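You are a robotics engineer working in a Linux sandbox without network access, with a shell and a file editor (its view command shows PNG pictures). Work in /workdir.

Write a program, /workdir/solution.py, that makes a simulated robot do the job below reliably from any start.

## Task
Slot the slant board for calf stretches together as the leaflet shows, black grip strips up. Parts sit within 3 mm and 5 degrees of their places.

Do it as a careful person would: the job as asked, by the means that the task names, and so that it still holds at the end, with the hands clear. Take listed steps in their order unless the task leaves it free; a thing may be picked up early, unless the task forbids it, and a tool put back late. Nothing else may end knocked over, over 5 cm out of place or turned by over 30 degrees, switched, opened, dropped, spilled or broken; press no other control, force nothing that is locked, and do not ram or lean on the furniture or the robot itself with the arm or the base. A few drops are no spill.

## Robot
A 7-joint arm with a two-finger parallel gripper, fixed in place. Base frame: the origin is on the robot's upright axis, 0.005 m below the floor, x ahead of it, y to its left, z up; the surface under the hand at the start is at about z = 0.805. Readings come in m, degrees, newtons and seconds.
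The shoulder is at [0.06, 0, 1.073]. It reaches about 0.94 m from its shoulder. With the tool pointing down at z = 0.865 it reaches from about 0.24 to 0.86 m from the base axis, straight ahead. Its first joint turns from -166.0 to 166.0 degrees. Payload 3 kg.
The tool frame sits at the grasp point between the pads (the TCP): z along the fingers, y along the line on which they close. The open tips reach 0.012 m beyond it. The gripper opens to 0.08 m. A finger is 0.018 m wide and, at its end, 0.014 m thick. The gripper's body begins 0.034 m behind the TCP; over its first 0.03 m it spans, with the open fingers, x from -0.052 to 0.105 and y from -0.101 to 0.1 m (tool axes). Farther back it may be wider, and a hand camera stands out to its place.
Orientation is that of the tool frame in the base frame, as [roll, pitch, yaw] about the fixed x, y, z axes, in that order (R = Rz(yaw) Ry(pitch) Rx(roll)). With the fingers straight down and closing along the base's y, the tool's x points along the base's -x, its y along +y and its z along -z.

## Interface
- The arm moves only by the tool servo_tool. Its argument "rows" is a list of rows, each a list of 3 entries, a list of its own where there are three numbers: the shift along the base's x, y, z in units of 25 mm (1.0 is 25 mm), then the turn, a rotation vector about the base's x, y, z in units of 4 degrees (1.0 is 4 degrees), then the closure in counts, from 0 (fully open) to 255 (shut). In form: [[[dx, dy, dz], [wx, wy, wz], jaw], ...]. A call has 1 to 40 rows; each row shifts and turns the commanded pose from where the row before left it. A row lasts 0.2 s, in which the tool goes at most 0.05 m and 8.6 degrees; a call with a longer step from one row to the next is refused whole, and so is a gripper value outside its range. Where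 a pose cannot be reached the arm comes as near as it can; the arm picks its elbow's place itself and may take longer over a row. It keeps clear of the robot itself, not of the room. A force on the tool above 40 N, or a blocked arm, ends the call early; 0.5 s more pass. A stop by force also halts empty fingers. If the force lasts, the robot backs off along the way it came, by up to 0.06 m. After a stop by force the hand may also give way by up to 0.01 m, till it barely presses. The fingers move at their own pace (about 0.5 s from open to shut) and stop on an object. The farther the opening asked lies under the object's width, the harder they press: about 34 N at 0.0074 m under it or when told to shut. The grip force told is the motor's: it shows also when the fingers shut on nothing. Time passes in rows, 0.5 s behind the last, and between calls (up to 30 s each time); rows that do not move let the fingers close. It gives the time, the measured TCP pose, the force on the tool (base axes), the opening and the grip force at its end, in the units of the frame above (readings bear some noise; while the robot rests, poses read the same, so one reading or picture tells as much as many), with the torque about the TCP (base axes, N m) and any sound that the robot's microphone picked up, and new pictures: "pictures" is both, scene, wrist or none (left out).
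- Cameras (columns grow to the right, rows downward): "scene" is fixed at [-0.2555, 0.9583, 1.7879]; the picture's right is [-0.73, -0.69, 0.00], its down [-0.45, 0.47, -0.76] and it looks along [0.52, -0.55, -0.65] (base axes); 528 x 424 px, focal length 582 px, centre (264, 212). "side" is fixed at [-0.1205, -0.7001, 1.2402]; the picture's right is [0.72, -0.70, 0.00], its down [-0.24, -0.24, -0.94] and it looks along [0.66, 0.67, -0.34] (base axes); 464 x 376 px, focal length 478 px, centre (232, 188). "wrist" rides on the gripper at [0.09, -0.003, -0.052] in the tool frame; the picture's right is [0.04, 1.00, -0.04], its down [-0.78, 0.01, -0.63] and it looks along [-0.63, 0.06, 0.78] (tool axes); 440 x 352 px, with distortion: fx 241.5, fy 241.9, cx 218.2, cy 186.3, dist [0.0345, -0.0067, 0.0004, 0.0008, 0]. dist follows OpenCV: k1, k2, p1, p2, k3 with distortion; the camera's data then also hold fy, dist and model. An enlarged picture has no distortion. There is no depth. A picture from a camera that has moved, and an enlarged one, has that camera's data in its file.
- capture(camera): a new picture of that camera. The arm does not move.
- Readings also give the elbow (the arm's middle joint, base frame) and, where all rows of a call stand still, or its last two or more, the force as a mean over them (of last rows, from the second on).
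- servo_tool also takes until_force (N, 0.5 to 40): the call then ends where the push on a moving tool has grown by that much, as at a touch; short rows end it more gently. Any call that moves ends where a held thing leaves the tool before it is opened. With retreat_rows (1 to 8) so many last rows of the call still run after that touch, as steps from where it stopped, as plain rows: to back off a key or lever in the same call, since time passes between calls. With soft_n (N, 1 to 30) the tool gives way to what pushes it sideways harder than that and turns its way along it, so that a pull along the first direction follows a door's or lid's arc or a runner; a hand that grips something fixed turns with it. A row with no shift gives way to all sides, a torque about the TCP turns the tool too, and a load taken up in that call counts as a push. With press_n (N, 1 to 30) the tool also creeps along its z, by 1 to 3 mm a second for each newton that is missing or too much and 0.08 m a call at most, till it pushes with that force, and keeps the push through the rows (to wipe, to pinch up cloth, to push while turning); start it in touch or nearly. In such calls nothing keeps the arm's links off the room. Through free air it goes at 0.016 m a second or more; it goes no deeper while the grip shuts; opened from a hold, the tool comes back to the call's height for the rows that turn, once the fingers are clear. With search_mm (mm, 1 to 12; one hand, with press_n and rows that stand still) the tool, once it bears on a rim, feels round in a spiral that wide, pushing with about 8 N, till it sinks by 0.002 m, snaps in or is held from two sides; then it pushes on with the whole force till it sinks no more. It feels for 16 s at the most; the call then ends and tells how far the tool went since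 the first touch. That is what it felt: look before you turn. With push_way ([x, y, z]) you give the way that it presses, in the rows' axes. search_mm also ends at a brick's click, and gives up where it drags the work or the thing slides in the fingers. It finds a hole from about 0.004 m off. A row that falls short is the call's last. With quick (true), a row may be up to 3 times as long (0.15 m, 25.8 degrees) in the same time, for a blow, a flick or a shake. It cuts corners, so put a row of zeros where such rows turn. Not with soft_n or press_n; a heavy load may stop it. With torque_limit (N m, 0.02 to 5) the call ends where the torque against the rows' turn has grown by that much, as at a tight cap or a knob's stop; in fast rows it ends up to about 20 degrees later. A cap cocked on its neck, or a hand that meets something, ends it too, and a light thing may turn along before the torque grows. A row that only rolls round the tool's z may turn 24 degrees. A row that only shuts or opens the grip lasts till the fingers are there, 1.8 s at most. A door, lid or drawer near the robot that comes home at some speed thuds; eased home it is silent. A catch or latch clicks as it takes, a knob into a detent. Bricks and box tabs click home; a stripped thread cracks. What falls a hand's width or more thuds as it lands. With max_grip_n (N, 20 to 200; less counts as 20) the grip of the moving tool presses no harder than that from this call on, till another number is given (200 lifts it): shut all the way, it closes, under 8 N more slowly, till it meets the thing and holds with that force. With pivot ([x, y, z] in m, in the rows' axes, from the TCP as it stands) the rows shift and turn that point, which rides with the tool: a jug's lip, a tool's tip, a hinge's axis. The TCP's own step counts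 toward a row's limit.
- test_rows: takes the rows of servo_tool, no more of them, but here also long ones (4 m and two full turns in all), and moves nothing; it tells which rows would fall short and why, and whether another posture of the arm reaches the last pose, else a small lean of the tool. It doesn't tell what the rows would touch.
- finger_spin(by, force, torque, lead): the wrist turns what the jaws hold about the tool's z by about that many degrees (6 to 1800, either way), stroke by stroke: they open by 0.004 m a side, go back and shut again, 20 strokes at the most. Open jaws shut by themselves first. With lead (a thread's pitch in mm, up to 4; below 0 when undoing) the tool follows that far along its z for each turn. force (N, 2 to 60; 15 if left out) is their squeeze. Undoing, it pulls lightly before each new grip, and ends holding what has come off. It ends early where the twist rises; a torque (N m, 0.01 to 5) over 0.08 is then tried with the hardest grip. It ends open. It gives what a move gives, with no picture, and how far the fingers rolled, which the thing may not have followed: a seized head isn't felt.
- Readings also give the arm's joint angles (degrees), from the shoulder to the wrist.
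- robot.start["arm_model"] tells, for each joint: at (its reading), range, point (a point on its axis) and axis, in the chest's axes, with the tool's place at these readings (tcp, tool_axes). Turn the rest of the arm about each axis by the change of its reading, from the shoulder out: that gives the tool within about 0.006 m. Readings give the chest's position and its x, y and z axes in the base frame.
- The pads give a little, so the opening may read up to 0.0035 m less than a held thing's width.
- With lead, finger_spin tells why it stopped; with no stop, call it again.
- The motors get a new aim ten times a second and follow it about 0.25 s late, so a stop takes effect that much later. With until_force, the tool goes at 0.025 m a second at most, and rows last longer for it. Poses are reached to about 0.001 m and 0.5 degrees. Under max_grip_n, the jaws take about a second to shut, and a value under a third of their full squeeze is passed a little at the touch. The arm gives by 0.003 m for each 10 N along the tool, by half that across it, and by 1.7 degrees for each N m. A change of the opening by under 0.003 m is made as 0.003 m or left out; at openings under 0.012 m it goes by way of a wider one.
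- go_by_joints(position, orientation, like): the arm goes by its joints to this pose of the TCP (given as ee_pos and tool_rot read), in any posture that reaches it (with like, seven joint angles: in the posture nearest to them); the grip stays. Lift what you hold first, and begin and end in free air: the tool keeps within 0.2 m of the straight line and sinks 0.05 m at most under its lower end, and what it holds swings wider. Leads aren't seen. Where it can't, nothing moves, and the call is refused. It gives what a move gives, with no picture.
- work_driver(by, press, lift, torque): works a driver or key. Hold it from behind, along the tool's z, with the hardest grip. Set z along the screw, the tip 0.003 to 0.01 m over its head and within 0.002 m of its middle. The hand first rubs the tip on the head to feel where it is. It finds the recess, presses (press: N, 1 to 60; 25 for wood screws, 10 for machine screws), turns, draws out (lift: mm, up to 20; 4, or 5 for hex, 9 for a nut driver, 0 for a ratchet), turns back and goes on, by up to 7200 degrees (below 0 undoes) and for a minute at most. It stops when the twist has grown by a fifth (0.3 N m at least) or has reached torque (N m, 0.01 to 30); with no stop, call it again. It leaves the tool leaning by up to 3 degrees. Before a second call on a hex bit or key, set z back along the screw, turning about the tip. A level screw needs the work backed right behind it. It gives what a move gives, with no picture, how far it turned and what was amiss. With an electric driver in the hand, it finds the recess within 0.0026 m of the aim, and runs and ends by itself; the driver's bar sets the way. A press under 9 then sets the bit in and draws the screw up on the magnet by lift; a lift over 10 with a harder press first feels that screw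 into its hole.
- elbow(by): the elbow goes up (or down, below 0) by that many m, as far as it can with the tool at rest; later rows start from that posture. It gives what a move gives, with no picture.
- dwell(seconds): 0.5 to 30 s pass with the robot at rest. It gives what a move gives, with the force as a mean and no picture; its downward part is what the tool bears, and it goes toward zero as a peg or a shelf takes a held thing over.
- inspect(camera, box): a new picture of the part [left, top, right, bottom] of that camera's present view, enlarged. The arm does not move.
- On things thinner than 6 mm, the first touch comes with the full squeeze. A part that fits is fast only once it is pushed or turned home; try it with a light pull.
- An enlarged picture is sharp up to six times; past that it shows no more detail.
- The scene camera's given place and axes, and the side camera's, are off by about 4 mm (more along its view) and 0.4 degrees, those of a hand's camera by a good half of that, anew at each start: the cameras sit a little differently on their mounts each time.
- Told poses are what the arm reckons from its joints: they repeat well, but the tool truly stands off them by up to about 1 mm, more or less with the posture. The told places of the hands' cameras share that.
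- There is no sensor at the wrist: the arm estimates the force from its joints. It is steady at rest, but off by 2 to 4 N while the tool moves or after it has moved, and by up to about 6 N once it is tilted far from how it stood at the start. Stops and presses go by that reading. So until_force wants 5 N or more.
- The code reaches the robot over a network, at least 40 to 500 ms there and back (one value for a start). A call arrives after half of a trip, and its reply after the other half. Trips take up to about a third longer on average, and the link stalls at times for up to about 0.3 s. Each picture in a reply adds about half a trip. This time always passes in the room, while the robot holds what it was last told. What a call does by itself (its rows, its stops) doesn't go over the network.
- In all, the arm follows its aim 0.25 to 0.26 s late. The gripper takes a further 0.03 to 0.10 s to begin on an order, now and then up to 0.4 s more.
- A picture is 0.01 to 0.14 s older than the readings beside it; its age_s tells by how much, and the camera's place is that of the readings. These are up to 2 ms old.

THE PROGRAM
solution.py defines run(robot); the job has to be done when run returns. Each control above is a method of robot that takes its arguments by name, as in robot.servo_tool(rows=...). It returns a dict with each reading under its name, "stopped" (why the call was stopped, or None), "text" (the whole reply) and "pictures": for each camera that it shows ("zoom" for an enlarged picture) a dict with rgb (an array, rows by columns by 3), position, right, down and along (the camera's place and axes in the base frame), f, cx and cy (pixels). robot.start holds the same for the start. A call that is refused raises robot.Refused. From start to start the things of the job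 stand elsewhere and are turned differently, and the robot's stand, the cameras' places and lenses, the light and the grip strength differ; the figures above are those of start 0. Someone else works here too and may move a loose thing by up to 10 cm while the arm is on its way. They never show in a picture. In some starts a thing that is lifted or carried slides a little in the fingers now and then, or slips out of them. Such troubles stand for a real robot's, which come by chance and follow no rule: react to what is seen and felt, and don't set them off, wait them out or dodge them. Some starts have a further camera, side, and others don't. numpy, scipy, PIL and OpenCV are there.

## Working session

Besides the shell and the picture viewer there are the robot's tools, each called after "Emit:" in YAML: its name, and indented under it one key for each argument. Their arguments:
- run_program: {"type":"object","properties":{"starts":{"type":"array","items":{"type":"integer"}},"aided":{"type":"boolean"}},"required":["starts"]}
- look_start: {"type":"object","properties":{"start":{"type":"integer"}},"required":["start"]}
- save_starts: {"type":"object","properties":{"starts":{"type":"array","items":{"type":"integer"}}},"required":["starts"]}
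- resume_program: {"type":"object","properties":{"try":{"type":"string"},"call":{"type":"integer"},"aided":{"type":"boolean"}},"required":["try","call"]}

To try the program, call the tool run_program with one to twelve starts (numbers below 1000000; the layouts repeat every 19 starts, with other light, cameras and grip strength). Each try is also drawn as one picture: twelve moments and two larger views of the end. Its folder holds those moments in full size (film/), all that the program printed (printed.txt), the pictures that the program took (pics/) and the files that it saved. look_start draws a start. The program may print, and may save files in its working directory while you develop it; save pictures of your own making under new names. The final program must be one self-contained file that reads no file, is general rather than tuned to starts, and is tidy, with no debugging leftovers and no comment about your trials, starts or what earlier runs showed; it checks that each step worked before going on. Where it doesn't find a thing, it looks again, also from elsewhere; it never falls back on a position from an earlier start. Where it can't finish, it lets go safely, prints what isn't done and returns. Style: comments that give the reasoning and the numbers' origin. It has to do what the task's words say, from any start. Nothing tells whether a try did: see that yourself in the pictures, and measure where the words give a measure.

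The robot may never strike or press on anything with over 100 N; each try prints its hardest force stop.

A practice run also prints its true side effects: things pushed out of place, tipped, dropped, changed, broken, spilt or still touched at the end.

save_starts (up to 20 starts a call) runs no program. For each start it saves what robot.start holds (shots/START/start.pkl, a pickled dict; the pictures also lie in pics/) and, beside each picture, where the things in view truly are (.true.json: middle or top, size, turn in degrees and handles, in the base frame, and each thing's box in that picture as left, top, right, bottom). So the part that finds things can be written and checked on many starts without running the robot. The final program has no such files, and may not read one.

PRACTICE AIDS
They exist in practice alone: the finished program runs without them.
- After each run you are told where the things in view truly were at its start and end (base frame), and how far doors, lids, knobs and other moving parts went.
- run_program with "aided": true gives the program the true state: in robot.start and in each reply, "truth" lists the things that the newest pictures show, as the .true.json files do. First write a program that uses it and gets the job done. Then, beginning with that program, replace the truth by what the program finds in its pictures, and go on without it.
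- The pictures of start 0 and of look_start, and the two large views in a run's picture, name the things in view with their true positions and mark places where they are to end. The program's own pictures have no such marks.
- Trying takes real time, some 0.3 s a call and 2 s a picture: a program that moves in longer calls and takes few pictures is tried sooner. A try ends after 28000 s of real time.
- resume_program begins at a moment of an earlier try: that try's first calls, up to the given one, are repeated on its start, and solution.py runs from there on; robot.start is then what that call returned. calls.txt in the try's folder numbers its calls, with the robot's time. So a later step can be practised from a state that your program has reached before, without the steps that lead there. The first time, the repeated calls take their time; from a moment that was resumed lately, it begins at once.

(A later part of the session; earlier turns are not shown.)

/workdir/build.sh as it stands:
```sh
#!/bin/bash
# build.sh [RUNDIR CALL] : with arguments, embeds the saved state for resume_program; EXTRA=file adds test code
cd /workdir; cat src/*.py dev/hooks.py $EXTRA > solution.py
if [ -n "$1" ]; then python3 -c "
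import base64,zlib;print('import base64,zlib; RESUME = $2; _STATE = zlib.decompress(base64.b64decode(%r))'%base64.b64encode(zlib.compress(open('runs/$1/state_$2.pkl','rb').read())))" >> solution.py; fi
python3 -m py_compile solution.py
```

```bash
cd /workdir && ./build.sh && wc -l src/*.py dev/hooks.py solution.py && cat src/60_job.py
```

```text
    85 src/10_geom.py
   291 src/20_parts.py
   397 src/30_vision.py
   225 src/35_find.py
   213 src/40_arm.py
   175 src/45_plan.py
   358 src/50_scene.py
   164 src/55_planner.py
   341 src/60_job.py
    71 dev/hooks.py
  2320 solution.py
  4640 total


# --------------------------------------------------------------------------------------
# The job. Each step is chosen from what is known at that moment, so that after a mishap
# the same loop takes up the work again.
# --------------------------------------------------------------------------------------

class Job:
    def __init__(self, robot):
        self.arm = Arm(robot)
        self.scene = Scene(self.arm)
        self.planner = Planner(self.arm, self.scene)
        self.move = None    # how the held part was picked up, and what for
        self.tries = 0      # attempts to put the held part down
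        self.presses = collections.Counter()    # per step: presses on a part that was not home
        self.troubles = collections.Counter()   # per step and kind of trouble
        self.upset = False  # whether the last step has failed

    def prepare(self):
        scene = self.scene
        scene.find_plate()
        scene.calibrate()
        near = -np.sign(scene.plate.pose[:3, 1] @ (scene.plate.pose[:3, 3] - self.arm.shoulder))
        scene.steps = leaflet(scene.scale, near)

    def step(self):
        scene = self.scene
        due = scene.to_come()[0]
        if scene.held:
            self.tries += 1
            if self.tries > 4:
                self.put_back()
            elif self.tries > 3:
                self.put_aside()
            elif self.move.spot:
                self.set_down(self.move.spot)
            else:
                self.insert(due)
            return
        if scene.leads or all(part.name != due.name for part in scene.loose):
            scene.search()
        for part in scene.loose:
            for place in twins(due.name, due.place) if part.name == due.name else ():
                # A part that is jammed on its way in is no farther off than this.
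                near = np.less(apart(part.pose, scene.plate.pose @ place), (20, 35)).all()
                if near and self.presses[len(scene.built)] < 4:
                    self.finish(part, place)
                    return
        self.pick(self.choose(due))

    # ---- picking up and setting down -----------------------------------------------

    def choose(self, due):
        """The next move, made sure of by a close look at the part and its neighbours."""
        arm, scene, seen = self.arm, self.scene, []
        while True:
            move = next(filter(None, self.planner.choices()), None)
            if not move:
                scene.take_stock(scene.survey())
                raise Trouble(f"no {due.name} is to be had")
            if move.part in seen:
                return move
            part, tool = move.part, move.part.pose @ move.grip.frame
            around = part.corners()[:, None] + box([-30, 30], [-30, 30], [0])
            views = scene.close_views((tool[:3, 3] + part.middle()) / 2, arm.polar(tool)[3], around.reshape(-1, 3))
            scene.track(part, views)
            for other in scene.loose:
                scene.refresh(other, views if other is not part else [])
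            seen.append(part)

    def pick(self, move):
        arm, scene, (part, grip, opening, _) = self.arm, self.scene, move
        dbg('grip', part.name, untwist(inv(top_of(part.name, part.scale)) @ grip.frame), 'roll', grip.roll, 'w', grip.width, opening, arm.spare_reach(part.pose @ grip.rolled), arm.polar(part.pose @ grip.rolled), move.spot and (move.spot.middle().round(), move.spot.pose[2, :3].round()))
        arm.jaw = arm.counts(opening)
        scene.go(arm.drawn_in(part.pose @ grip.rolled @ shift(z=-APPROACH), 2))
        # The more the hand is tilted, the less its told pose agrees with that of the last look.
        doubt = max(tilt_of(arm.pose) / 12, 1)
        scene.track(part, [arm.look(part.corners())], doubt * np.array([1, 1, 0.4, 0.2, 0.2, 1]))
        tool = part.pose @ grip.rolled
        self.planner.failed.append(tool)
        if arm.move(tool, 25, until_force=9) and apart(arm.pose, tool)[0] > 4:
            scene.forget(part)
            raise Trouble(f"the fingers met something at the {part.name}")
        arm.set_jaws(0)
        # Closing lines the part up with the pads; only its errors along them remain.
        error = untwist(inv(arm.pose) @ tool) * [1, 0, 1, 0, 1, 0]
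        scene.loose.remove(part)
        scene.held = part.at(twist(error) @ inv(grip.frame), held=True)
        self.move, self.tries = move, 0
        if not self.holds():
            raise Trouble(f"the {part.name} is not in the fingers")
        up = part.pose[:3, 2] if lean(part.pose) < 40 else Z
        arm.move(arm.drawn_in(shift(*30 * up) @ arm.aim, 2), 60)
        self.planner.failed.pop()
        self.presses[len(scene.built)] = 0

    def holds(self):
        """The pads give, so the opening reads up to 3.5 mm less than the part's width."""
        width = self.move.grip.width
        return abs(self.arm.opening - width + 1.5) < 3 + 0.1 * width

    def present_grip(self):
        return Grip(inv(self.scene.held.pose), self.move.grip.width)

    def let_go(self, part):
        """Open the jaws, leaving the held part as given, and back away."""
        arm, scene = self.arm, self.scene
        arm.set_jaws(self.move.grip.width + 10)
        scene.held = None
        scene.loose.append(part)
        arm.move(arm.aim @ shift(z=-APPROACH), 50)

    def set_down(self, spot):
        arm, scene = self.arm, self.scene
        scene.hover(spot.pose @ inv(scene.held.pose))
        scene.measure_hold()
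        tool = spot.pose @ inv(scene.held.pose)
        if not self.planner.opening_for(spot, self.present_grip(), scene.others()):
            self.tries = max(self.tries, 3)
            raise Trouble(f"the {spot.name} has turned in the fingers")
        scene.go(shift(z=45) @ tool)
        self.planner.used_spots.append(spot.middle())
        self.lower(tool)
        if not -8 < arm.pose[2, 3] - tool[2, 3] < 8:
            self.tries = max(self.tries, 3)
            raise Trouble(f"the desk is not where the {spot.name} was to be set down")
        self.let_go(spot)

    def lower(self, tool):
        """Down until the held part touches, slowly over the last stretch."""
        if not self.arm.move(shift(z=8) @ tool, 25, until_force=8):
            self.arm.move(shift(z=-12) @ tool, 8, until_force=6)
        dbg('lowered', untwist(self.arm.pose @ inv(tool))[3:], (self.arm.pose - tool)[:3, 3])

    def put_aside(self):
        """Get rid of a part that can't go where it was meant to, to take it anew."""
        arm, scene, grip = self.arm, self.scene, self.present_grip()
        part = scene.held.at(arm.pose @ scene.held.pose)
        for up in stances(part.name):
            spot = self.planner.spot_for(part, grip, up)
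            if spot:
                self.set_down(spot)
                return
        self.put_back()

    def put_back(self):
        """Lower the held part where it was picked up, however it sits in the fingers."""
        arm, scene = self.arm, self.scene
        tool = self.move.part.pose @ self.move.grip.rolled
        scene.hover(tool)
        self.lower(tool)
        self.let_go(scene.held.at(arm.pose @ scene.held.pose))

    # ---- putting together ----------------------------------------------------------

    def entry(self):
        entry = self.planner.entry(self.present_grip())
        if not entry:
            self.tries = max(self.tries, 3)
            raise Trouble(f"the {self.scene.held.name} can't be put in the way it is held")
        return entry

    def insert(self, due):
        arm, scene = self.arm, self.scene
        scene.hover(self.entry().tool(0))
        scene.measure_hold()
        entry, views = self.entry(), []
        # The held part hides the seat from straight above, so look from 40 mm to either side.
        for side in (-1, 1):
            arm.move(shift(*40 * side * entry.seat[:3, 1]) @ shift(z=max(entry.gates[0] + 20, 75))
                     @ entry.seat @ entry.grip.frame, 100)
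            views.append(arm.look(scene.plate.corners()))
        scene.measure_build(views, scene.carriers(due.name))
        entry = self.entry()
        arm.move(entry.tool(entry.gates[0] + 40))
        arm.move(entry.tool(entry.gates[0] + 22), 60)
        scene.measure_hold(self.move.grip.roll, scene.cameras)
        entry = self.entry()
        if not self.slot_in(entry):
            arm.move(entry.tool(entry.gates[0] + 10), 30)
            raise Trouble(f"the {due.name} does not go in")
        part = scene.held.at(entry.seat)
        self.let_go(part)
        if part.name == "slat":
            self.press(part)

    def slot_in(self, entry):
        """Lower the part through its gates. The fits leave about 0.5 mm a side, which is less
        than the arm's error, so the part circles a little while it bears lightly on each."""
        arm, up, stop = self.arm, entry.up, entry.stop
        clear = entry.gates[0] + 1.5 + HOLE_RADIUS * np.sin(np.radians(entry.tilt))

        def show(what):
            dbg(what, ((carry(arm.pose @ inv(entry.grip.frame), entry.mates) - carry(entry.seat, entry.mates)) @ entry.seat[:3, :3]).ravel(), 'aim', entry.height(arm.aim), 'stop', stop, entry.tilt)

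        arm.move(entry.tool(clear + 12), 25, until_force=12)
        arm.move(entry.tool(clear), 20, until_force=7)
        if entry.height(arm.pose) > clear + 5:
            show('blocked')
            return False
        arm.settle(entry.tool(clear), carry(inv(entry.grip.frame), entry.mates), up)
        show('settled')
        for gate in entry.gates:
            if entry.height(arm.aim) > gate + 5:
                arm.nudge((gate + 1 - entry.height(arm.aim)) * up, 15, until_force=7)
            arm.stir(-up, min(entry.height(arm.aim) - max(gate - 2, stop - 0.3), 5), 1.8)
            show('stirred')
        for radius, force in zip((2.2, 3, 3, 2.2, 4, 3, 4, 2), (7, 7, 7, 9, 9, 11, 11, 11)):
            # A slat is let go half-way; the other parts go on until they bear on their seats.
            arm.nudge((stop - (0.3 if stop else 6) - entry.height(arm.aim)) * up, 8, until_force=force)
            show('lowered')
            if entry.height(arm.pose) < stop + 2:
                # What sinks well past its seat has missed it.
                return entry.height(arm.pose) > -3.5
            arm.stir(-up, 2.5, radius)
        return False

    def press(self, part):
        """Push a part home with the shut fingertips.

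        A slat that was let go leaning jams on its pegs under a straight push. So the fingers
        first follow the arc of its raised edge, which swings it level."""
        arm, scale, up = self.arm, part.scale, part.pose[:3, 2]
        top = part.pose @ top_of(part.name, scale) @ shift(z=-TIP)
        top = min((top, top @ turn(180 * Z)), key=lambda tool: abs(arm.polar(tool)[3] - 20))
        uphill = unit(Z - up[2] * up)
        arm.jaw = arm.counts(0)
        if apart(arm.aim, top)[0] < 80 and apart(arm.aim, top)[1] < 60:
            arm.move(shift(*28 * up) @ top, 60)
        else:
            self.scene.go(shift(*45 * up) @ top)
        if part.name == "slat":
            for along, above in ((2, 16), (-6.5, 9.5), (-8.5, -2)):
                arm.move(shift(*(along * uphill + above * up) * scale) @ top, 10, until_force=7)
                dbg('arc', untwist(inv(top) @ arm.pose))
            arm.nudge(6 * up)
            arm.move(shift(*14 * up) @ top, 60)
        arm.move(shift(*-3 * up) @ top, 15, until_force=10)
        dbg('pressed', untwist(inv(top) @ arm.pose))
        arm.nudge(APPROACH * up, 80)

    def finish(self, part, place):
        """Count a part on its seat as built in, once it is seen to be home."""
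        arm, scene = self.arm, self.scene
        part.place = place
        while True:
            part.pose = scene.seat(part.name, place)
            arm.jaw = arm.counts(FULLY_OPEN)
            top = (part.pose @ top_of(part.name, part.scale))[:3, 3]
            views = scene.close_views(top, arm.polar(arm.pose)[3], scene.plate.corners())
            scene.measure_build(views, scene.carriers(part.name) + [part])
            if scene.is_home(part):
                break
            self.presses[len(scene.built)] += 1
            if self.presses[len(scene.built)] > 2:
                scene.forget(part)
                raise Trouble(f"the {part.name} is not home")
            self.press(part.at(scene.seat(part.name, place)))
        scene.loose.remove(part)
        scene.built.append(part)
        scene.desk.stale = True

    def review(self):
        """A last look at all bars, for a later step may have lifted an earlier one."""
        scene = self.scene
        bars = [part for part in scene.built if part.name in BARS]
        self.arm.jaw = self.arm.counts(FULLY_OPEN)
        amiss = []
        for some in (bars[3:], bars[:3]):
            views = scene.close_views(some[1].middle(), 0, np.concatenate([bar.corners() for bar in bars]))
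            scene.measure_build(views, some)
            amiss += [part for part in some if not scene.is_home(part)]
        for part in amiss:
            self.press(part.at(scene.seat(part.name, part.place)))
        if amiss:
            raise Trouble("a bar was off its seat")

    # ---- mishaps -------------------------------------------------------------------

    def regroup(self):
        """After a step has failed: back off, and take note if the part has left the fingers."""
        arm, scene = self.arm, self.scene
        arm.send([arm.aim] * 3)
        if scene.held and not self.holds():
            scene.leads.append(scene.held.at(arm.pose @ scene.held.pose).middle())
            scene.held = None
            arm.set_jaws(arm.opening + 10)
        if arm.pose[2, 3] < scene.skyline():
            arm.move(arm.drawn_in(arm.aim @ shift(z=-25 if scene.held else -APPROACH), 2), 40)
        if not scene.held:
            arm.jaw = arm.counts(FULLY_OPEN)

    def attempt(self, action):
        """Whether the action worked. If not, the trouble is told and counted."""
        try:
            if self.upset:
                self.upset = False
                self.regroup()
            action()
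            return True
        except (Trouble, self.arm.robot.Refused) as trouble:
            print(f"Trouble: {trouble}.")
            dbg('TROUBLE', trouble)
            self.troubles[len(self.scene.built), str(trouble)] += 1
            self.upset = True
            return False

    def work(self):
        """Whether the board got done. A smooth job takes some 35 steps; it is given up after
        four times as many, or when one part has met the same trouble five times."""
        scene = self.scene
        for _ in range(140):
            action = self.step if scene.to_come() else self.review if scene.steps else self.prepare
            if self.attempt(action) and action == self.review:
                return True
            if max(self.troubles.values(), default=0) >= 5:
                break
        return False

    def leave(self):
        """Put down what is still in the fingers, and lift the hand clear of everything."""
        arm, scene = self.arm, self.scene
        for action in (self.put_aside, self.put_back, self.put_back):
            self.attempt(lambda: scene.held and action())
        self.attempt(lambda: scene.hover(arm.aim))


def run(robot):
    job = Job(robot)
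    try:
        done = job.work()
    finally:
        job.leave()
    if done:
        print("The slant board is put together.")
    elif not job.scene.steps:
        print("Not done: nothing is built, for the base plate could not be found and measured.")
    elif job.scene.to_come():
        print("Not done. Still to be put in:", ", ".join(part.name for part in job.scene.to_come()))
    else:
        print("Not done: all parts were put in, but the last look did not show every bar on its seat.")
```

```bash
cd /workdir && cat src/55_planner.py src/50_scene.py
```

```text
# --------------------------------------------------------------------------------------
# Choosing grips, and spots on the desk to set parts down.
# --------------------------------------------------------------------------------------

HAND_SKETCH = thinned(hand_points(FULLY_OPEN)[hand_points(FULLY_OPEN)[:, 2] < -37], 120)
APPROACH = 45.0     # the hand comes in and leaves this far along the fingers
# A part to pick up, and how. Without a spot, it goes straight to its place in the board.
Move = collections.namedtuple("Move", "part grip opening spot")


class Planner:
    def __init__(self, arm, scene):
        self.arm, self.scene = arm, scene
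        self.failed = []    # tool poses at which a grip has failed
        self.used_spots = []

    def hand_fits(self, tool, opening, parts):
        """Whether the hand is clear of the parts and the desk. Where the desk isn't bare there
        may be the parts' stands, which are up to 30 mm high."""
        desk, own = self.scene.desk, hand_points(round(opening))
        points = carry(tool, own)
        floor = np.where(own[:, 2] > -37, -1.5, np.where(desk.below(points, desk.clutter), 32, 8))
        return (points[:, 2] - self.scene.table > floor).all() and hand_clears(tool, opening, parts)

    def tilt_fits(self, tool, table):
        """Low over the desk, a tilt of over 60 degrees brings the wrist's joints too near it."""
        return tilt_of(tool) < np.interp(tool[2, 3] - table, (60, 130), (60, 92))

    def opening_for(self, part, grip, obstacles):
        """The widest opening with which the hand can come in for the grip, or None."""
        tool = part.pose @ grip.rolled
        others = [other for other in obstacles if other is not part and not other.held]
        openings = [min(grip.width + 2 * room, FULLY_OPEN) for room in (8, 5, 3, 1.6)]
        if self.tilt_fits(tool, self.scene.table) and self.hand_fits(tool, openings[-1], others) and self.arm.reaches(tool):
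            for opening in openings:
                if all(self.hand_fits(tool @ shift(z=-back), opening, others) for back in (0, 15, 30, APPROACH)):
                    return opening
        return None

    def cost(self, part, grip):
        """A grip is dearer where one like it has failed, with the camera turned outwards, and
        with the hand tilted far, above all if that puts it low over things."""
        tool = part.pose @ grip.rolled
        failures = sum(np.less(apart(tool, other), (15, 12)).all() for other in self.failed)
        cost = grip.cost + 3 * failures + abs(self.arm.polar(tool)[3] - 20) / 100
        if tilt_of(tool) > 30 and lean(part.pose) > 20:
            cost += max(tilt_of(tool) - 45, 0) / 10 + 10 * self.scene.desk.risk(carry(tool, HAND_SKETCH))
        return cost

    def entry(self, grip):
        """How the part that is due gets to its seat with this grip, or None."""
        arm, scene = self.arm, self.scene
        due, build = scene.to_come()[0], [scene.plate] + scene.built
        entries = [Entry(due, seat, grip, build[-1].name)
                   for seat in twins(due.name, scene.seat(due.name, due.place))]
        for entry in sorted(entries, key=lambda entry: abs(arm.polar(entry.tool(0))[3] - 20)):
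            # 3 mm short of the end, where a fingertip is meant to be all but touching.
            tool = entry.tool(entry.stop + 3)
            if arm.reaches(tool) and self.hand_fits(tool, grip.width, build):
                return entry
        return None

    def fitting_move(self, part, obstacles):
        """The best way to take the part so that it can go straight to its place, or None."""
        found, least = None, np.inf
        due = part.name == self.scene.to_come()[0].name
        grips = [grip for grip in fitting_grips(part.name, part.scale)
                 if self.tilt_fits(part.pose @ grip.frame, self.scene.table)]
        for cost, k in sorted((self.cost(part, grip), k) for k, grip in enumerate(grips)):
            opening = cost < least and self.opening_for(part, grips[k], obstacles)
            if opening and (not due or self.entry(grips[k])):
                cost += 5 / (opening - grips[k].width)
                if cost < least:
                    found, least = Move(part, grips[k], opening, None), cost
        return found

    def moves(self, part, obstacles, most_turns):
        """Grips, openings and stances for setting the part down with at most so many quarter
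        turns left: the best one for each way of the hand, in order of merit."""
        options = []
        for grips, up in itertools.product(all_grips(part.name, part.scale), stances(part.name)):
            left = turns_left(part.name, up)
            tilts = np.degrees(np.arccos(np.clip(-grips[0].frame[:3, 2] @ np.c_[part.pose[2, :3], up], -1, 1)))
            if left <= most_turns and tilts.max() < 92:
                options.append((self.cost(part, grips[0]) + 10 * left + tilts @ tilts / 2000, grips, up))
        for _, grips, up in sorted(options, key=lambda option: option[0]):
            placed = resting(part, up, 0).pose
            for grip in sorted(grips, key=lambda grip: self.cost(part, grip)) if self.failed else grips:
                own = hand_points(round(grip.width))
                if (self.tilt_fits(placed @ grip.frame, 0)
                        and (carry(placed @ grip.frame, own)[:, 2] > np.where(own[:, 2] > -37, 0, 8)).all()):
                    opening = self.arm.spare_reach(part.pose @ grip.frame) > 0 and self.opening_for(part, grip, obstacles)
                    if opening:
                        yield grip, opening, up
                        break

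    def spot_for(self, part, grip, up):
        """The part as it will stand on the bare desk, or None. The hand has to get there,
        and get at it again when its turn comes."""
        arm, scene, desk = self.arm, self.scene, self.scene.bare_desk()
        model, left = resting(part, up, 0), turns_left(part.name, up)
        hand = carry(model.pose @ grip.frame, HAND_SKETCH)
        options = []
        for heading in range(0, 360, 15):
            outline, low = (desk.spots[:, None] + carry(turn(heading * Z), points)
                            for points in (model.outline(), hand))
            # What stands may topple, so it wants more room than a bar that lies.
            room = desk.below(outline, desk.room).min(1).clip(max=20 + model.corners()[:, 2].max() / 6)
            worth = (room - 600 * desk.risk(low) - norm(desk.spots - part.middle(), axis=1) / 50
                     - (norm(desk.spots - arm.shoulder, axis=1) - 650).clip(0) / 6)
            # A spot that has been used may be why the part has to be moved again.
            worth -= 30 * sum(norm((desk.spots - spot)[:, :2], axis=1) < 50 for spot in self.used_spots)
            options += [(worth[k], heading, desk.spots[k]) for k in np.flatnonzero(room > 6)]
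        obstacles = [other for other in scene.others(part) if not other.held]
        obstacles += itertools.takewhile(lambda other: other.name != part.name, scene.to_come())
        tried = set()
        for _, heading, spot in sorted(options, key=lambda option: -option[0]):
            placed = part.at(shift(*spot) @ turn(heading * Z) @ model.pose)
            placed.set_aside, region = True, (heading, *spot // 80)
            if region not in tried and arm.reaches(placed.pose @ grip.frame):
                tried.add(region)
                if (all(depth_in(placed.outline(), other.solids()).max() < -12 for other in obstacles)
                        and self.opening_for(placed, grip, obstacles)
                        and (next(self.moves(placed, obstacles, left - 1), None) if left
                             else self.fitting_move(placed, obstacles))):
                    return placed
            if len(tried) > 120:
                break
        return None

    def detour(self, part):
        """A move that sets the part down nearer to upright, or at least with room round it."""
        scene = self.scene
        left = turns_left(part.name, part.pose[2, :3])
        for most_turns in (left - part.set_aside, left + 1):
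            for grip, opening, up in itertools.islice(self.moves(part, scene.others(), most_turns), 8):
                spot = self.spot_for(part, grip, up)
                if spot:
                    return Move(part, grip, opening, spot)
        return None

    def choices(self):
        """Moves (or None) in the order in which they should be made."""
        scene = self.scene
        due = scene.to_come()[0]
        free = [part for part in scene.loose if not any(lies_over(other, part) for other in scene.loose)]
        free.sort(key=lambda part: norm(part.middle() - scene.plate.middle()))
        wanted = [part for part in free if part.name == due.name]
        # First what lies on the build, then what the next part would shut off from the hand.
        fixed = [scene.plate, due] + scene.built
        for part in itertools.chain((part for part in free if lies_over(part, scene.plate)),
                                    (part for part in free if not self.fitting_move(part, fixed))):
            if part in wanted:
                yield self.fitting_move(part, scene.others())
            yield self.detour(part)
        yield from (self.fitting_move(part, scene.others()) for part in wanted)
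        yield from map(self.detour, wanted)
        # Last, clear away the neighbours of a wanted part.
        for part in scene.loose:
            near = [other for other in free if 0 < norm(other.middle() - part.middle()) < 180]
            near.sort(key=lambda other: norm(other.middle() - part.middle()))
            yield from map(self.detour, near if part.name == due.name else ())


# --------------------------------------------------------------------------------------
# What is known of the work place, and the looks that keep it up to date.
# --------------------------------------------------------------------------------------

class Scene:
    def __init__(self, arm):
        self.arm = arm
        self.plate = self.held = self.desk = None
        self.steps, self.built, self.loose, self.cameras = [], [], [], []
        self.leads = []     # where parts were that are not there any more
        # Each search is made from a little elsewhere than the one before.
        self.offsets = itertools.cycle(np.array([(0, 0, 0), (55, 60, 0), (-40, -50, 0)]))
        # A first guess, good to about 15 mm: the desk is 270 mm below the shoulder.
        self.table, self.scale = arm.shoulder[2] - 270, 1.0

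    def others(self, part=None):
        parts = [self.plate, self.held] + self.built + self.loose
        return [other for other in parts if other is not None and other is not part]

    def to_come(self):
        """The parts that are not built in yet, as they will sit."""
        parts = []
        for name, place in self.steps[len(self.built):]:
            parts.append(Part(name, self.plate.pose @ place, self.scale))
            parts[-1].place = place
        return parts

    def lacks(self, part):
        """How many parts like this one are not accounted for."""
        return (sum(name == part.name for name, _ in self.steps)
                - sum(other.name == part.name for other in self.others()))

    def forget(self, part):
        self.loose.remove(part)
        self.leads.append(part.middle())

    def skyline(self):
        """A height above all parts. The finished board is at most 175 mm high."""
        return 20 + max([self.table + 175] + [part.corners()[:, 2].max() for part in self.others(self.held)])

    def crossing(self, goal):
        """The height at which the hand, and what it holds, get to a pose above all parts."""
        arm, hang = self.arm, 0
        for polar in np.linspace(arm.polar(arm.aim), arm.polar(goal), 5):
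            tool = arm.from_polar(polar)
            points = np.r_[carry(tool, hand_points(FULLY_OPEN)),
                           self.held.corners(tool) if self.held else np.zeros((0, 3))]
            hang = max(hang, tool[2, 3] - points[:, 2].min())
        return self.skyline() + hang

    def go(self, goal):
        self.arm.travel(goal, self.crossing(goal))

    def hover(self, goal):
        self.go(self.arm.drawn_in(shift(z=max(self.crossing(goal) - goal[2, 3], 0)) @ goal))

    def pictures_of(self, points, distance):
        """Look down at each point in turn, from the nearer end of the list. The camera
        zigzags, for views from along one line can't tell an edge from a stripe on the desk."""
        arm, views = self.arm, []
        if norm(points[0] - arm.pose[:3, 3]) > norm(points[-1] - arm.pose[:3, 3]):
            points = points[::-1]
        for point, pitch in zip(points, itertools.cycle((12, 28))):
            self.go(arm.viewpoint(point, distance, bearing(point - arm.shoulder), pitch))
            views.append(arm.look(point + box([-220, 220], [-220, 220], [0])))
        return views

    def fixed_views(self, points):
        return [self.arm.look(points, camera) for camera in self.cameras]

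    def facing(self, frame):
        """Tool axes, fingers down, with the camera on the robot's side along the frame's x."""
        way = frame[:3, 0] * np.sign(frame[:3, 0] @ (frame[:3, 3] - self.arm.shoulder))
        return tool_axes(bearing(way))

    # ---- the plate and the cameras -------------------------------------------------

    def find_plate(self):
        """Scan an arc in front of the robot; failing that, wider and farther ones."""
        arm = self.arm
        for reach, azimuths in ((500, range(-20, 81, 20)), (430, range(-90, 121, 21)),
                                (650, range(-90, 121, 15))):
            views = self.pictures_of([carry(shift(*arm.shoulder[:2]) @ turn(azimuth * Z),
                                            [reach, 0, self.table]) for azimuth in azimuths], 520)
            arm.camera.grey = np.median([view.rgb.mean() for view in views])
            plates = []
            for scale in (0.96, 1.04):
                plate = Part("plate", np.eye(4), scale)
                plates += find(plate, at_rest(plate, [Z], views, self.table - FELT), views, [])
            dbg('plates', [(round(p.score, 2), p.pose[:3, 3].round(), p.scale) for p in plates])
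            if plates:
                self.plate = max(plates, key=lambda plate: plate.score)
                return
        raise Trouble("the base plate is nowhere to be seen")

    def calibrate(self):
        """Views of the plate from all round give its pose, the kit's scale and the error in
        the camera's told pose; a touch ties the camera's height to the fingertips."""
        arm, plate = self.arm, self.plate
        plate.pose = shift(*plate.pose[:3, 3]) @ turn(bearing(plate.pose[:3, 0]) * Z)
        azimuth = bearing(plate.pose[:3, 3] - arm.shoulder)
        arm.camera.error, views = np.eye(4), []
        for x, distance, hand, pitch in ((0, 400, 0, 30), (0, 330, -80, 10), (-70, 190, 0, 15),
                                         (70, 190, 0, 15), (0, 330, 0, -10), (0, 260, 90, 15),
                                         (0, 330, 170, 0)):
            goal = arm.viewpoint(carry(plate.pose, x * X), distance, azimuth + hand, pitch)
            arm.travel(goal, self.table + 205 if distance > 200 else 0)
            views.append(arm.look(plate.corners()))
            if len(views) == 1:
                fixed = [arm.look(plate.corners(), Camera(name, picture))
                         for name, picture in arm.robot.start["pictures"].items() if name != "wrist"]
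        fit([plate], views, [10, 10, 15, 1e-3, 1e-3, 3], reaches=(12, 8, 8, 5, 3), scale_slack=0.05,
            camera_slack=HAND_CAMERA_SLACK)
        worst = reconcile(plate, views)
        dbg('plate', worst, [round(judge(plate, [v]), 2) for v in views], untwist(plate.pose), plate.scale * 100, untwist(arm.camera.error))
        if worst > 2.5:
            raise Trouble("the base plate has moved while it was measured")
        touch = shift(*carry(plate.pose, [15, 0, TIP])) @ self.facing(plate.pose @ turn(90 * Z))
        arm.jaw = arm.counts(0)
        self.go(shift(z=15) @ touch)
        met = arm.move(shift(z=-8) @ touch, 10, until_force=6)
        arm.nudge(-2 * Z)
        height = arm.pose[2, 3] - TIP
        dbg('touch', touch[2, 3] - arm.pose[2, 3], arm.force)
        arm.nudge(40 * Z, 100)
        arm.jaw = arm.counts(FULLY_OPEN)
        if not met:
            raise Trouble("the base plate is not where it was seen")
        reconcile(plate, views, height)
        dbg('plate', judge(plate, views), untwist(plate.pose), plate.scale * 100, untwist(arm.camera.error))
        self.scale = plate.scale
        self.table = plate.pose[2, 3] - PLATE[2] * plate.scale
        self.cameras = [view.camera for view in fixed if self.line_up(view)]

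    def line_up(self, view):
        """Correct a fixed camera by its view of the plate; it is told some 10 mm off there.

        In a flat view a shift along the slots looks nearly right, so many are tried."""
        plate, camera, results = self.plate, view.camera, []
        camera.grey = 1.1 * view.rgb.mean()
        moves = box(range(-45, 46, 3), range(-45, 46, 3), [0]) @ view.told[:3, :3].T
        for seen in best(plate, np.array([shift(*move) @ plate.pose for move in moves]), [view], 60):
            told, true = unit(carry(inv(view.told), [seen[:3, 3], plate.pose[:3, 3]]))
            camera.error = turn(np.degrees(np.cross(told, true)))
            fit([plate], [view], 1e-4, reaches=(6, 4, 2.5, 1.5, 1), camera_slack=FIXED_CAMERA_SLACK)
            results.append((judge(plate, [view]), camera.error))
        score, camera.error = max(results, key=lambda result: result[0])
        dbg('camera', camera.name, score, untwist(camera.error), view.id, [k for k, r in enumerate(results) if r[0] > score - 0.05][:5], sum(r[0] > score - 0.05 for r in results))
        return score > SURE

    # ---- the loose parts -----------------------------------------------------------

    def survey(self):
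        """Pictures of the desk on both sides of the plate and behind it."""
        desk = shift(*self.plate.pose[:2, 3], self.table + 30) @ self.facing(
            self.plate.pose @ turn(90 * Z)) @ DOWN
        spots = [(30, -700), (30, -580), (30, -460), (30, -340), (20, -220), (190, -90), (190, 0),
                 (190, 90), (0, 220), (0, 340), (0, 460), (0, 580)]
        views = self.pictures_of(carry(desk, [(x, y, 0) for x, y in spots] + next(self.offsets)), 470)
        self.desk = Desk(views, self.plate, self.table)
        return views

    def bare_desk(self):
        if self.desk.stale and not self.held:
            self.survey()
        return self.desk

    def pictures_round(self, spot):
        along = 75 * unit(np.cross(Z, spot - self.arm.shoulder))
        spot = np.r_[spot[:2], self.table + 30] + next(self.offsets) / 2
        return self.pictures_of([spot - along, spot - along, spot + along, spot + along], 420)

    def search(self):
        """Look for the missing parts where they were last, then all over the desk."""
        while self.leads:
            self.take_stock(self.pictures_round(self.leads.pop()))
        for _ in range(2):
            if any(map(self.lacks, self.to_come())):
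                self.take_stock(self.survey())

    def take_stock(self, views):
        """Drop the loose parts that the views show to be gone, and add those that they show."""
        self.loose = [part for part in self.loose if self.refresh(part, views)]
        # The most distinctive parts come first, for what is known can't be mistaken for another.
        models = [Part(name, np.eye(4), self.scale) for name in ("tall rib", "heel bar", "low rib", "slat", "wedge")]
        for part in filter(self.lacks, models):
            rough = at_rest(part, [Z], views, self.table)
            for guess in find(part, rough, views, self.others(), self.lacks(part)):
                dbg('found', guess.name, True, guess.score, guess.middle(), bearing(guess.pose[:3, 0]), lean(guess.pose), views[0].id)
                if guess.score > CLEAR or self.bears_out(guess):
                    self.loose.append(guess)
        # Any pose at all is slow to search and turns up look-alikes, so each gets a close look.
        for part in filter(self.lacks, models):
            rough = np.r_[at_rest(part, stances(part.name), views, self.table),
                          leaning(part, views, self.table, self.others())]
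            for guess in filter(self.lacks, find(part, rough, views, self.others(), self.lacks(part) + 2)):
                dbg('found', guess.name, False, guess.score, guess.middle(), guess.pose[2, :3], views[0].id)
                if self.bears_out(guess):
                    self.loose.append(guess)
                if guess.name == "heel bar" and lean(guess.pose) > 90:
                    # It is the same either way up.
                    guess.pose = guess.pose @ shift(z=-BARS["heel bar"][2] * self.scale) @ turn(180 * X)

    def bears_out(self, guess):
        views = self.close_views(guess.middle(), 0, guess.corners())
        fit([guess], views, 5, self.others())
        dbg('close look', guess.name, judge(guess, views, self.others()), views[0].id)
        return judge(guess, views, self.others()) > SEEN

    def refresh(self, part, views):
        """Correct a loose part's pose if it is in plain view. False if it is plainly gone."""
        others, top = self.others(part), part.outline()
        top = top[top[:, 2] > top[:, 2].mean()]
        views = [view for view in views if view.shows(top, others).mean() > 0.7]
        if len(views) < 2:
            return True
        seen = part.at(part.pose)
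        fit([seen], views, 2, others)
        score = judge(seen, views, others)
        dbg('refresh', part.name, score, untwist(inv(part.pose) @ seen.pose))
        if score > SEEN:
            part.pose = seen.pose
        return score > GONE

    def close_views(self, point, hand, frame_points):
        """Two views of a point from 110 mm apart, with the hand turned about as given."""
        arm, views = self.arm, []
        goal = arm.viewpoint(point, max(self.skyline() + 70 - point[2], 240),
                             bearing(point - arm.shoulder) + np.clip(hand, -100, 185), 15)
        for side in (-1, 1):
            self.go(arm.leant_in(goal @ shift(y=55 * side), point))
            views.append(arm.look(frame_points))
        return views

    def track(self, part, views, slack=5):
        """Make a loose part's pose exact; if it isn't there any more, it counts as missing.
        Only where the slack isn't enough may the pose change freely."""
        before = part.pose
        for leeway, reach in ((slack, 3), (5, 8)):
            part.pose = before
            fit([part], views, leeway, self.others(part), (reach, 4, 2.5, 1.5, 1, 0.6))
            part.score = judge(part, views, self.others(part))
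            if part.score > CLEAR:
                break
        dbg('track', part.name, part.score, untwist(inv(before) @ part.pose), [v.id for v in views])
        if part.score < SEEN:
            self.forget(part)
            raise Trouble(f"the {part.name} is not where it was seen")

    # ---- the held part and the build -----------------------------------------------

    def measure_hold(self, roll=0.0, cameras=()):
        """Measure how the part sits in the fingers; it may have slid or turned between them.

        The hand's camera sees one half of it; fixed cameras add the other."""
        arm, held = self.arm, self.held
        others = self.others(held)
        views = [arm.look(held.corners(arm.pose), camera) for camera in (None, *cameras)]
        across = abs(held.pose[1, :3]) > 0.7
        # Flat faces lie flat on the pads. A wedge that is held by its edges can rock.
        rock = 7 if held.name == "wedge" and not across[1] else 0.15 + abs(roll) / 5

        def fitted(frame, slide, swing):
            seen = held.at(frame, held=True)
            # Across the jaws it can't move, but the hand stands up to 1 mm off its told pose.
            fit([seen], views, np.r_[np.where(across, 1, slide), np.where(across, swing, rock)],
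                others, (5, 3, 2, 1, 0.6))
            seen.score = judge(seen, views, others)
            return seen

        seen = fitted(held.pose, 1.5, 0.8)
        dbg('hold', seen.score, [round(judge(seen, [v], others), 2) for v in views], untwist(inv(held.pose) @ seen.pose), [v.id for v in views])
        if seen.score < SURE and self.cameras and not cameras:
            self.measure_hold(roll, self.cameras)
            return
        if seen.score < SURE:
            # Most slips are small, but a part that is held by one end may swing right down.
            dice = np.random.default_rng(0)
            slips = dice.normal(size=(40000, 6)) * dice.uniform(0, 1.5, (40000, 1))
            slips *= (7, 0, 10, rock, 20, rock)
            slips[::4, 4] = dice.uniform(-110, 110, 10000)
            scores, least = likeness(held, twists(slips) @ held.pose, views), max(seen.score + 0.08, GONE)
            scores /= 1 + norm(slips, axis=1) / 100
            for count in range(150):
                if seen.score > SURE and count > 15:
                    break
                slip = slips[scores.argmax()]
                scores[norm(slips - slip, axis=1) < 4] = 0
                slid = fitted(twist(slip) @ held.pose, 5, 5)
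                if slid.score > max(seen.score, least):
                    seen = slid
                    dbg('SLID', slid.score, untwist(slid.pose @ inv(held.pose)))
        held.pose = seen.pose

    def carriers(self, name):
        below = RIBS if name == "wedge" else ["wedge"] if name in BARS else []
        return [part for part in self.built if part.name in below]

    def seat(self, name, place):
        """Where a part has to go, by the parts that carry it: they have play in their slots."""
        goal, carriers = self.plate.pose @ place, self.carriers(name)
        if not carriers:
            return goal
        ideal, actual = carry(goal, mates(name, self.scale)), []
        for point in ideal:
            carrier = max(carriers, key=lambda part: depth_in(point, part.solids()))
            actual.append(carry(carrier.pose @ inv(self.plate.pose @ carrier.place), point))
        swing = wrap(bearing(actual[1] - actual[0]) - bearing(ideal[1] - ideal[0]))
        return shift(*np.mean(actual, 0)) @ turn(swing * Z) @ shift(*-ideal.mean(0)) @ goal

    def measure_build(self, views, parts):
        """Update the pose of the build as a whole, then those of the given parts in it."""
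        whole = joined([self.plate] + self.built)
        others = [other for other in self.others(self.plate) if other not in self.built]
        fit([whole], views, [5, 5, 1, 0.02, 0.02, 2], others, (7, 4, 2.5, 1.5, 1, 0.6))
        dbg('build', judge(whole, views, others), untwist(inv(self.plate.pose) @ whole.pose), [v.id for v in views])
        if judge(whole, views, others) < GONE:
            self.find_build(whole)
            raise Trouble("the base plate has moved")
        self.move_build(whole.pose)
        for part in parts:
            seen = part.at(part.pose)
            fit([seen], views, [1, 1, 0.7, 0.5, 0.3, 1], self.others(part), reaches=(2, 1.2, 0.8, 0.6))
            part.score = judge(seen, views, self.others(part))
            if part.score > SEEN:
                part.pose = seen.pose
            dbg('  ', part.name, part.score, untwist(inv(self.plate.pose @ part.place) @ seen.pose))

    def is_home(self, part):
        """Whether measure_build saw the part on its seat. A part that is down to within 2 mm
        can only be in its slots or on its pegs, so sideways the task's own 3 mm will do."""
        error = untwist(inv(self.seat(part.name, part.place)) @ part.pose)
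        return part.score > SEEN and (abs(error[:3]) < (3, 3, 2)).all() and norm(error[3:]) < 3

    def move_build(self, plate_pose):
        step = plate_pose @ inv(self.plate.pose)
        for part in [self.plate] + self.built:
            part.pose = step @ part.pose

    def find_build(self, whole):
        """Find the plate, with all that is on it, after it has been pushed across the desk."""
        plate, others = self.plate, [self.held] if self.held else []
        views = self.pictures_round(plate.middle())
        rough = np.concatenate([resting_poses(plate, view, self.table) for view in views])
        rough = best(plate, rough[norm(middles_of(plate, rough) - plate.middle(), axis=1) < 200], views, 2000)
        # First in line is where it was, for the alarm may have been false.
        rough, most = np.r_[[plate.pose], rough], GONE
        for _ in range(12):
            if len(rough):
                whole.pose = rough[0]
                rough = rough[norm(rough[:, :3, 3] - whole.pose[:3, 3], axis=1) > 8]
                fit([whole], views, [8, 8, 1, 0.02, 0.02, 3], others, (10, 7, 4, 2.5, 1.5, 1))
                dbg('found build', judge(whole, views, others), untwist(inv(plate.pose) @ whole.pose))
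                if judge(whole, views, others) > most:
                    most = judge(whole, views, others)
                    self.move_build(whole.pose)
```

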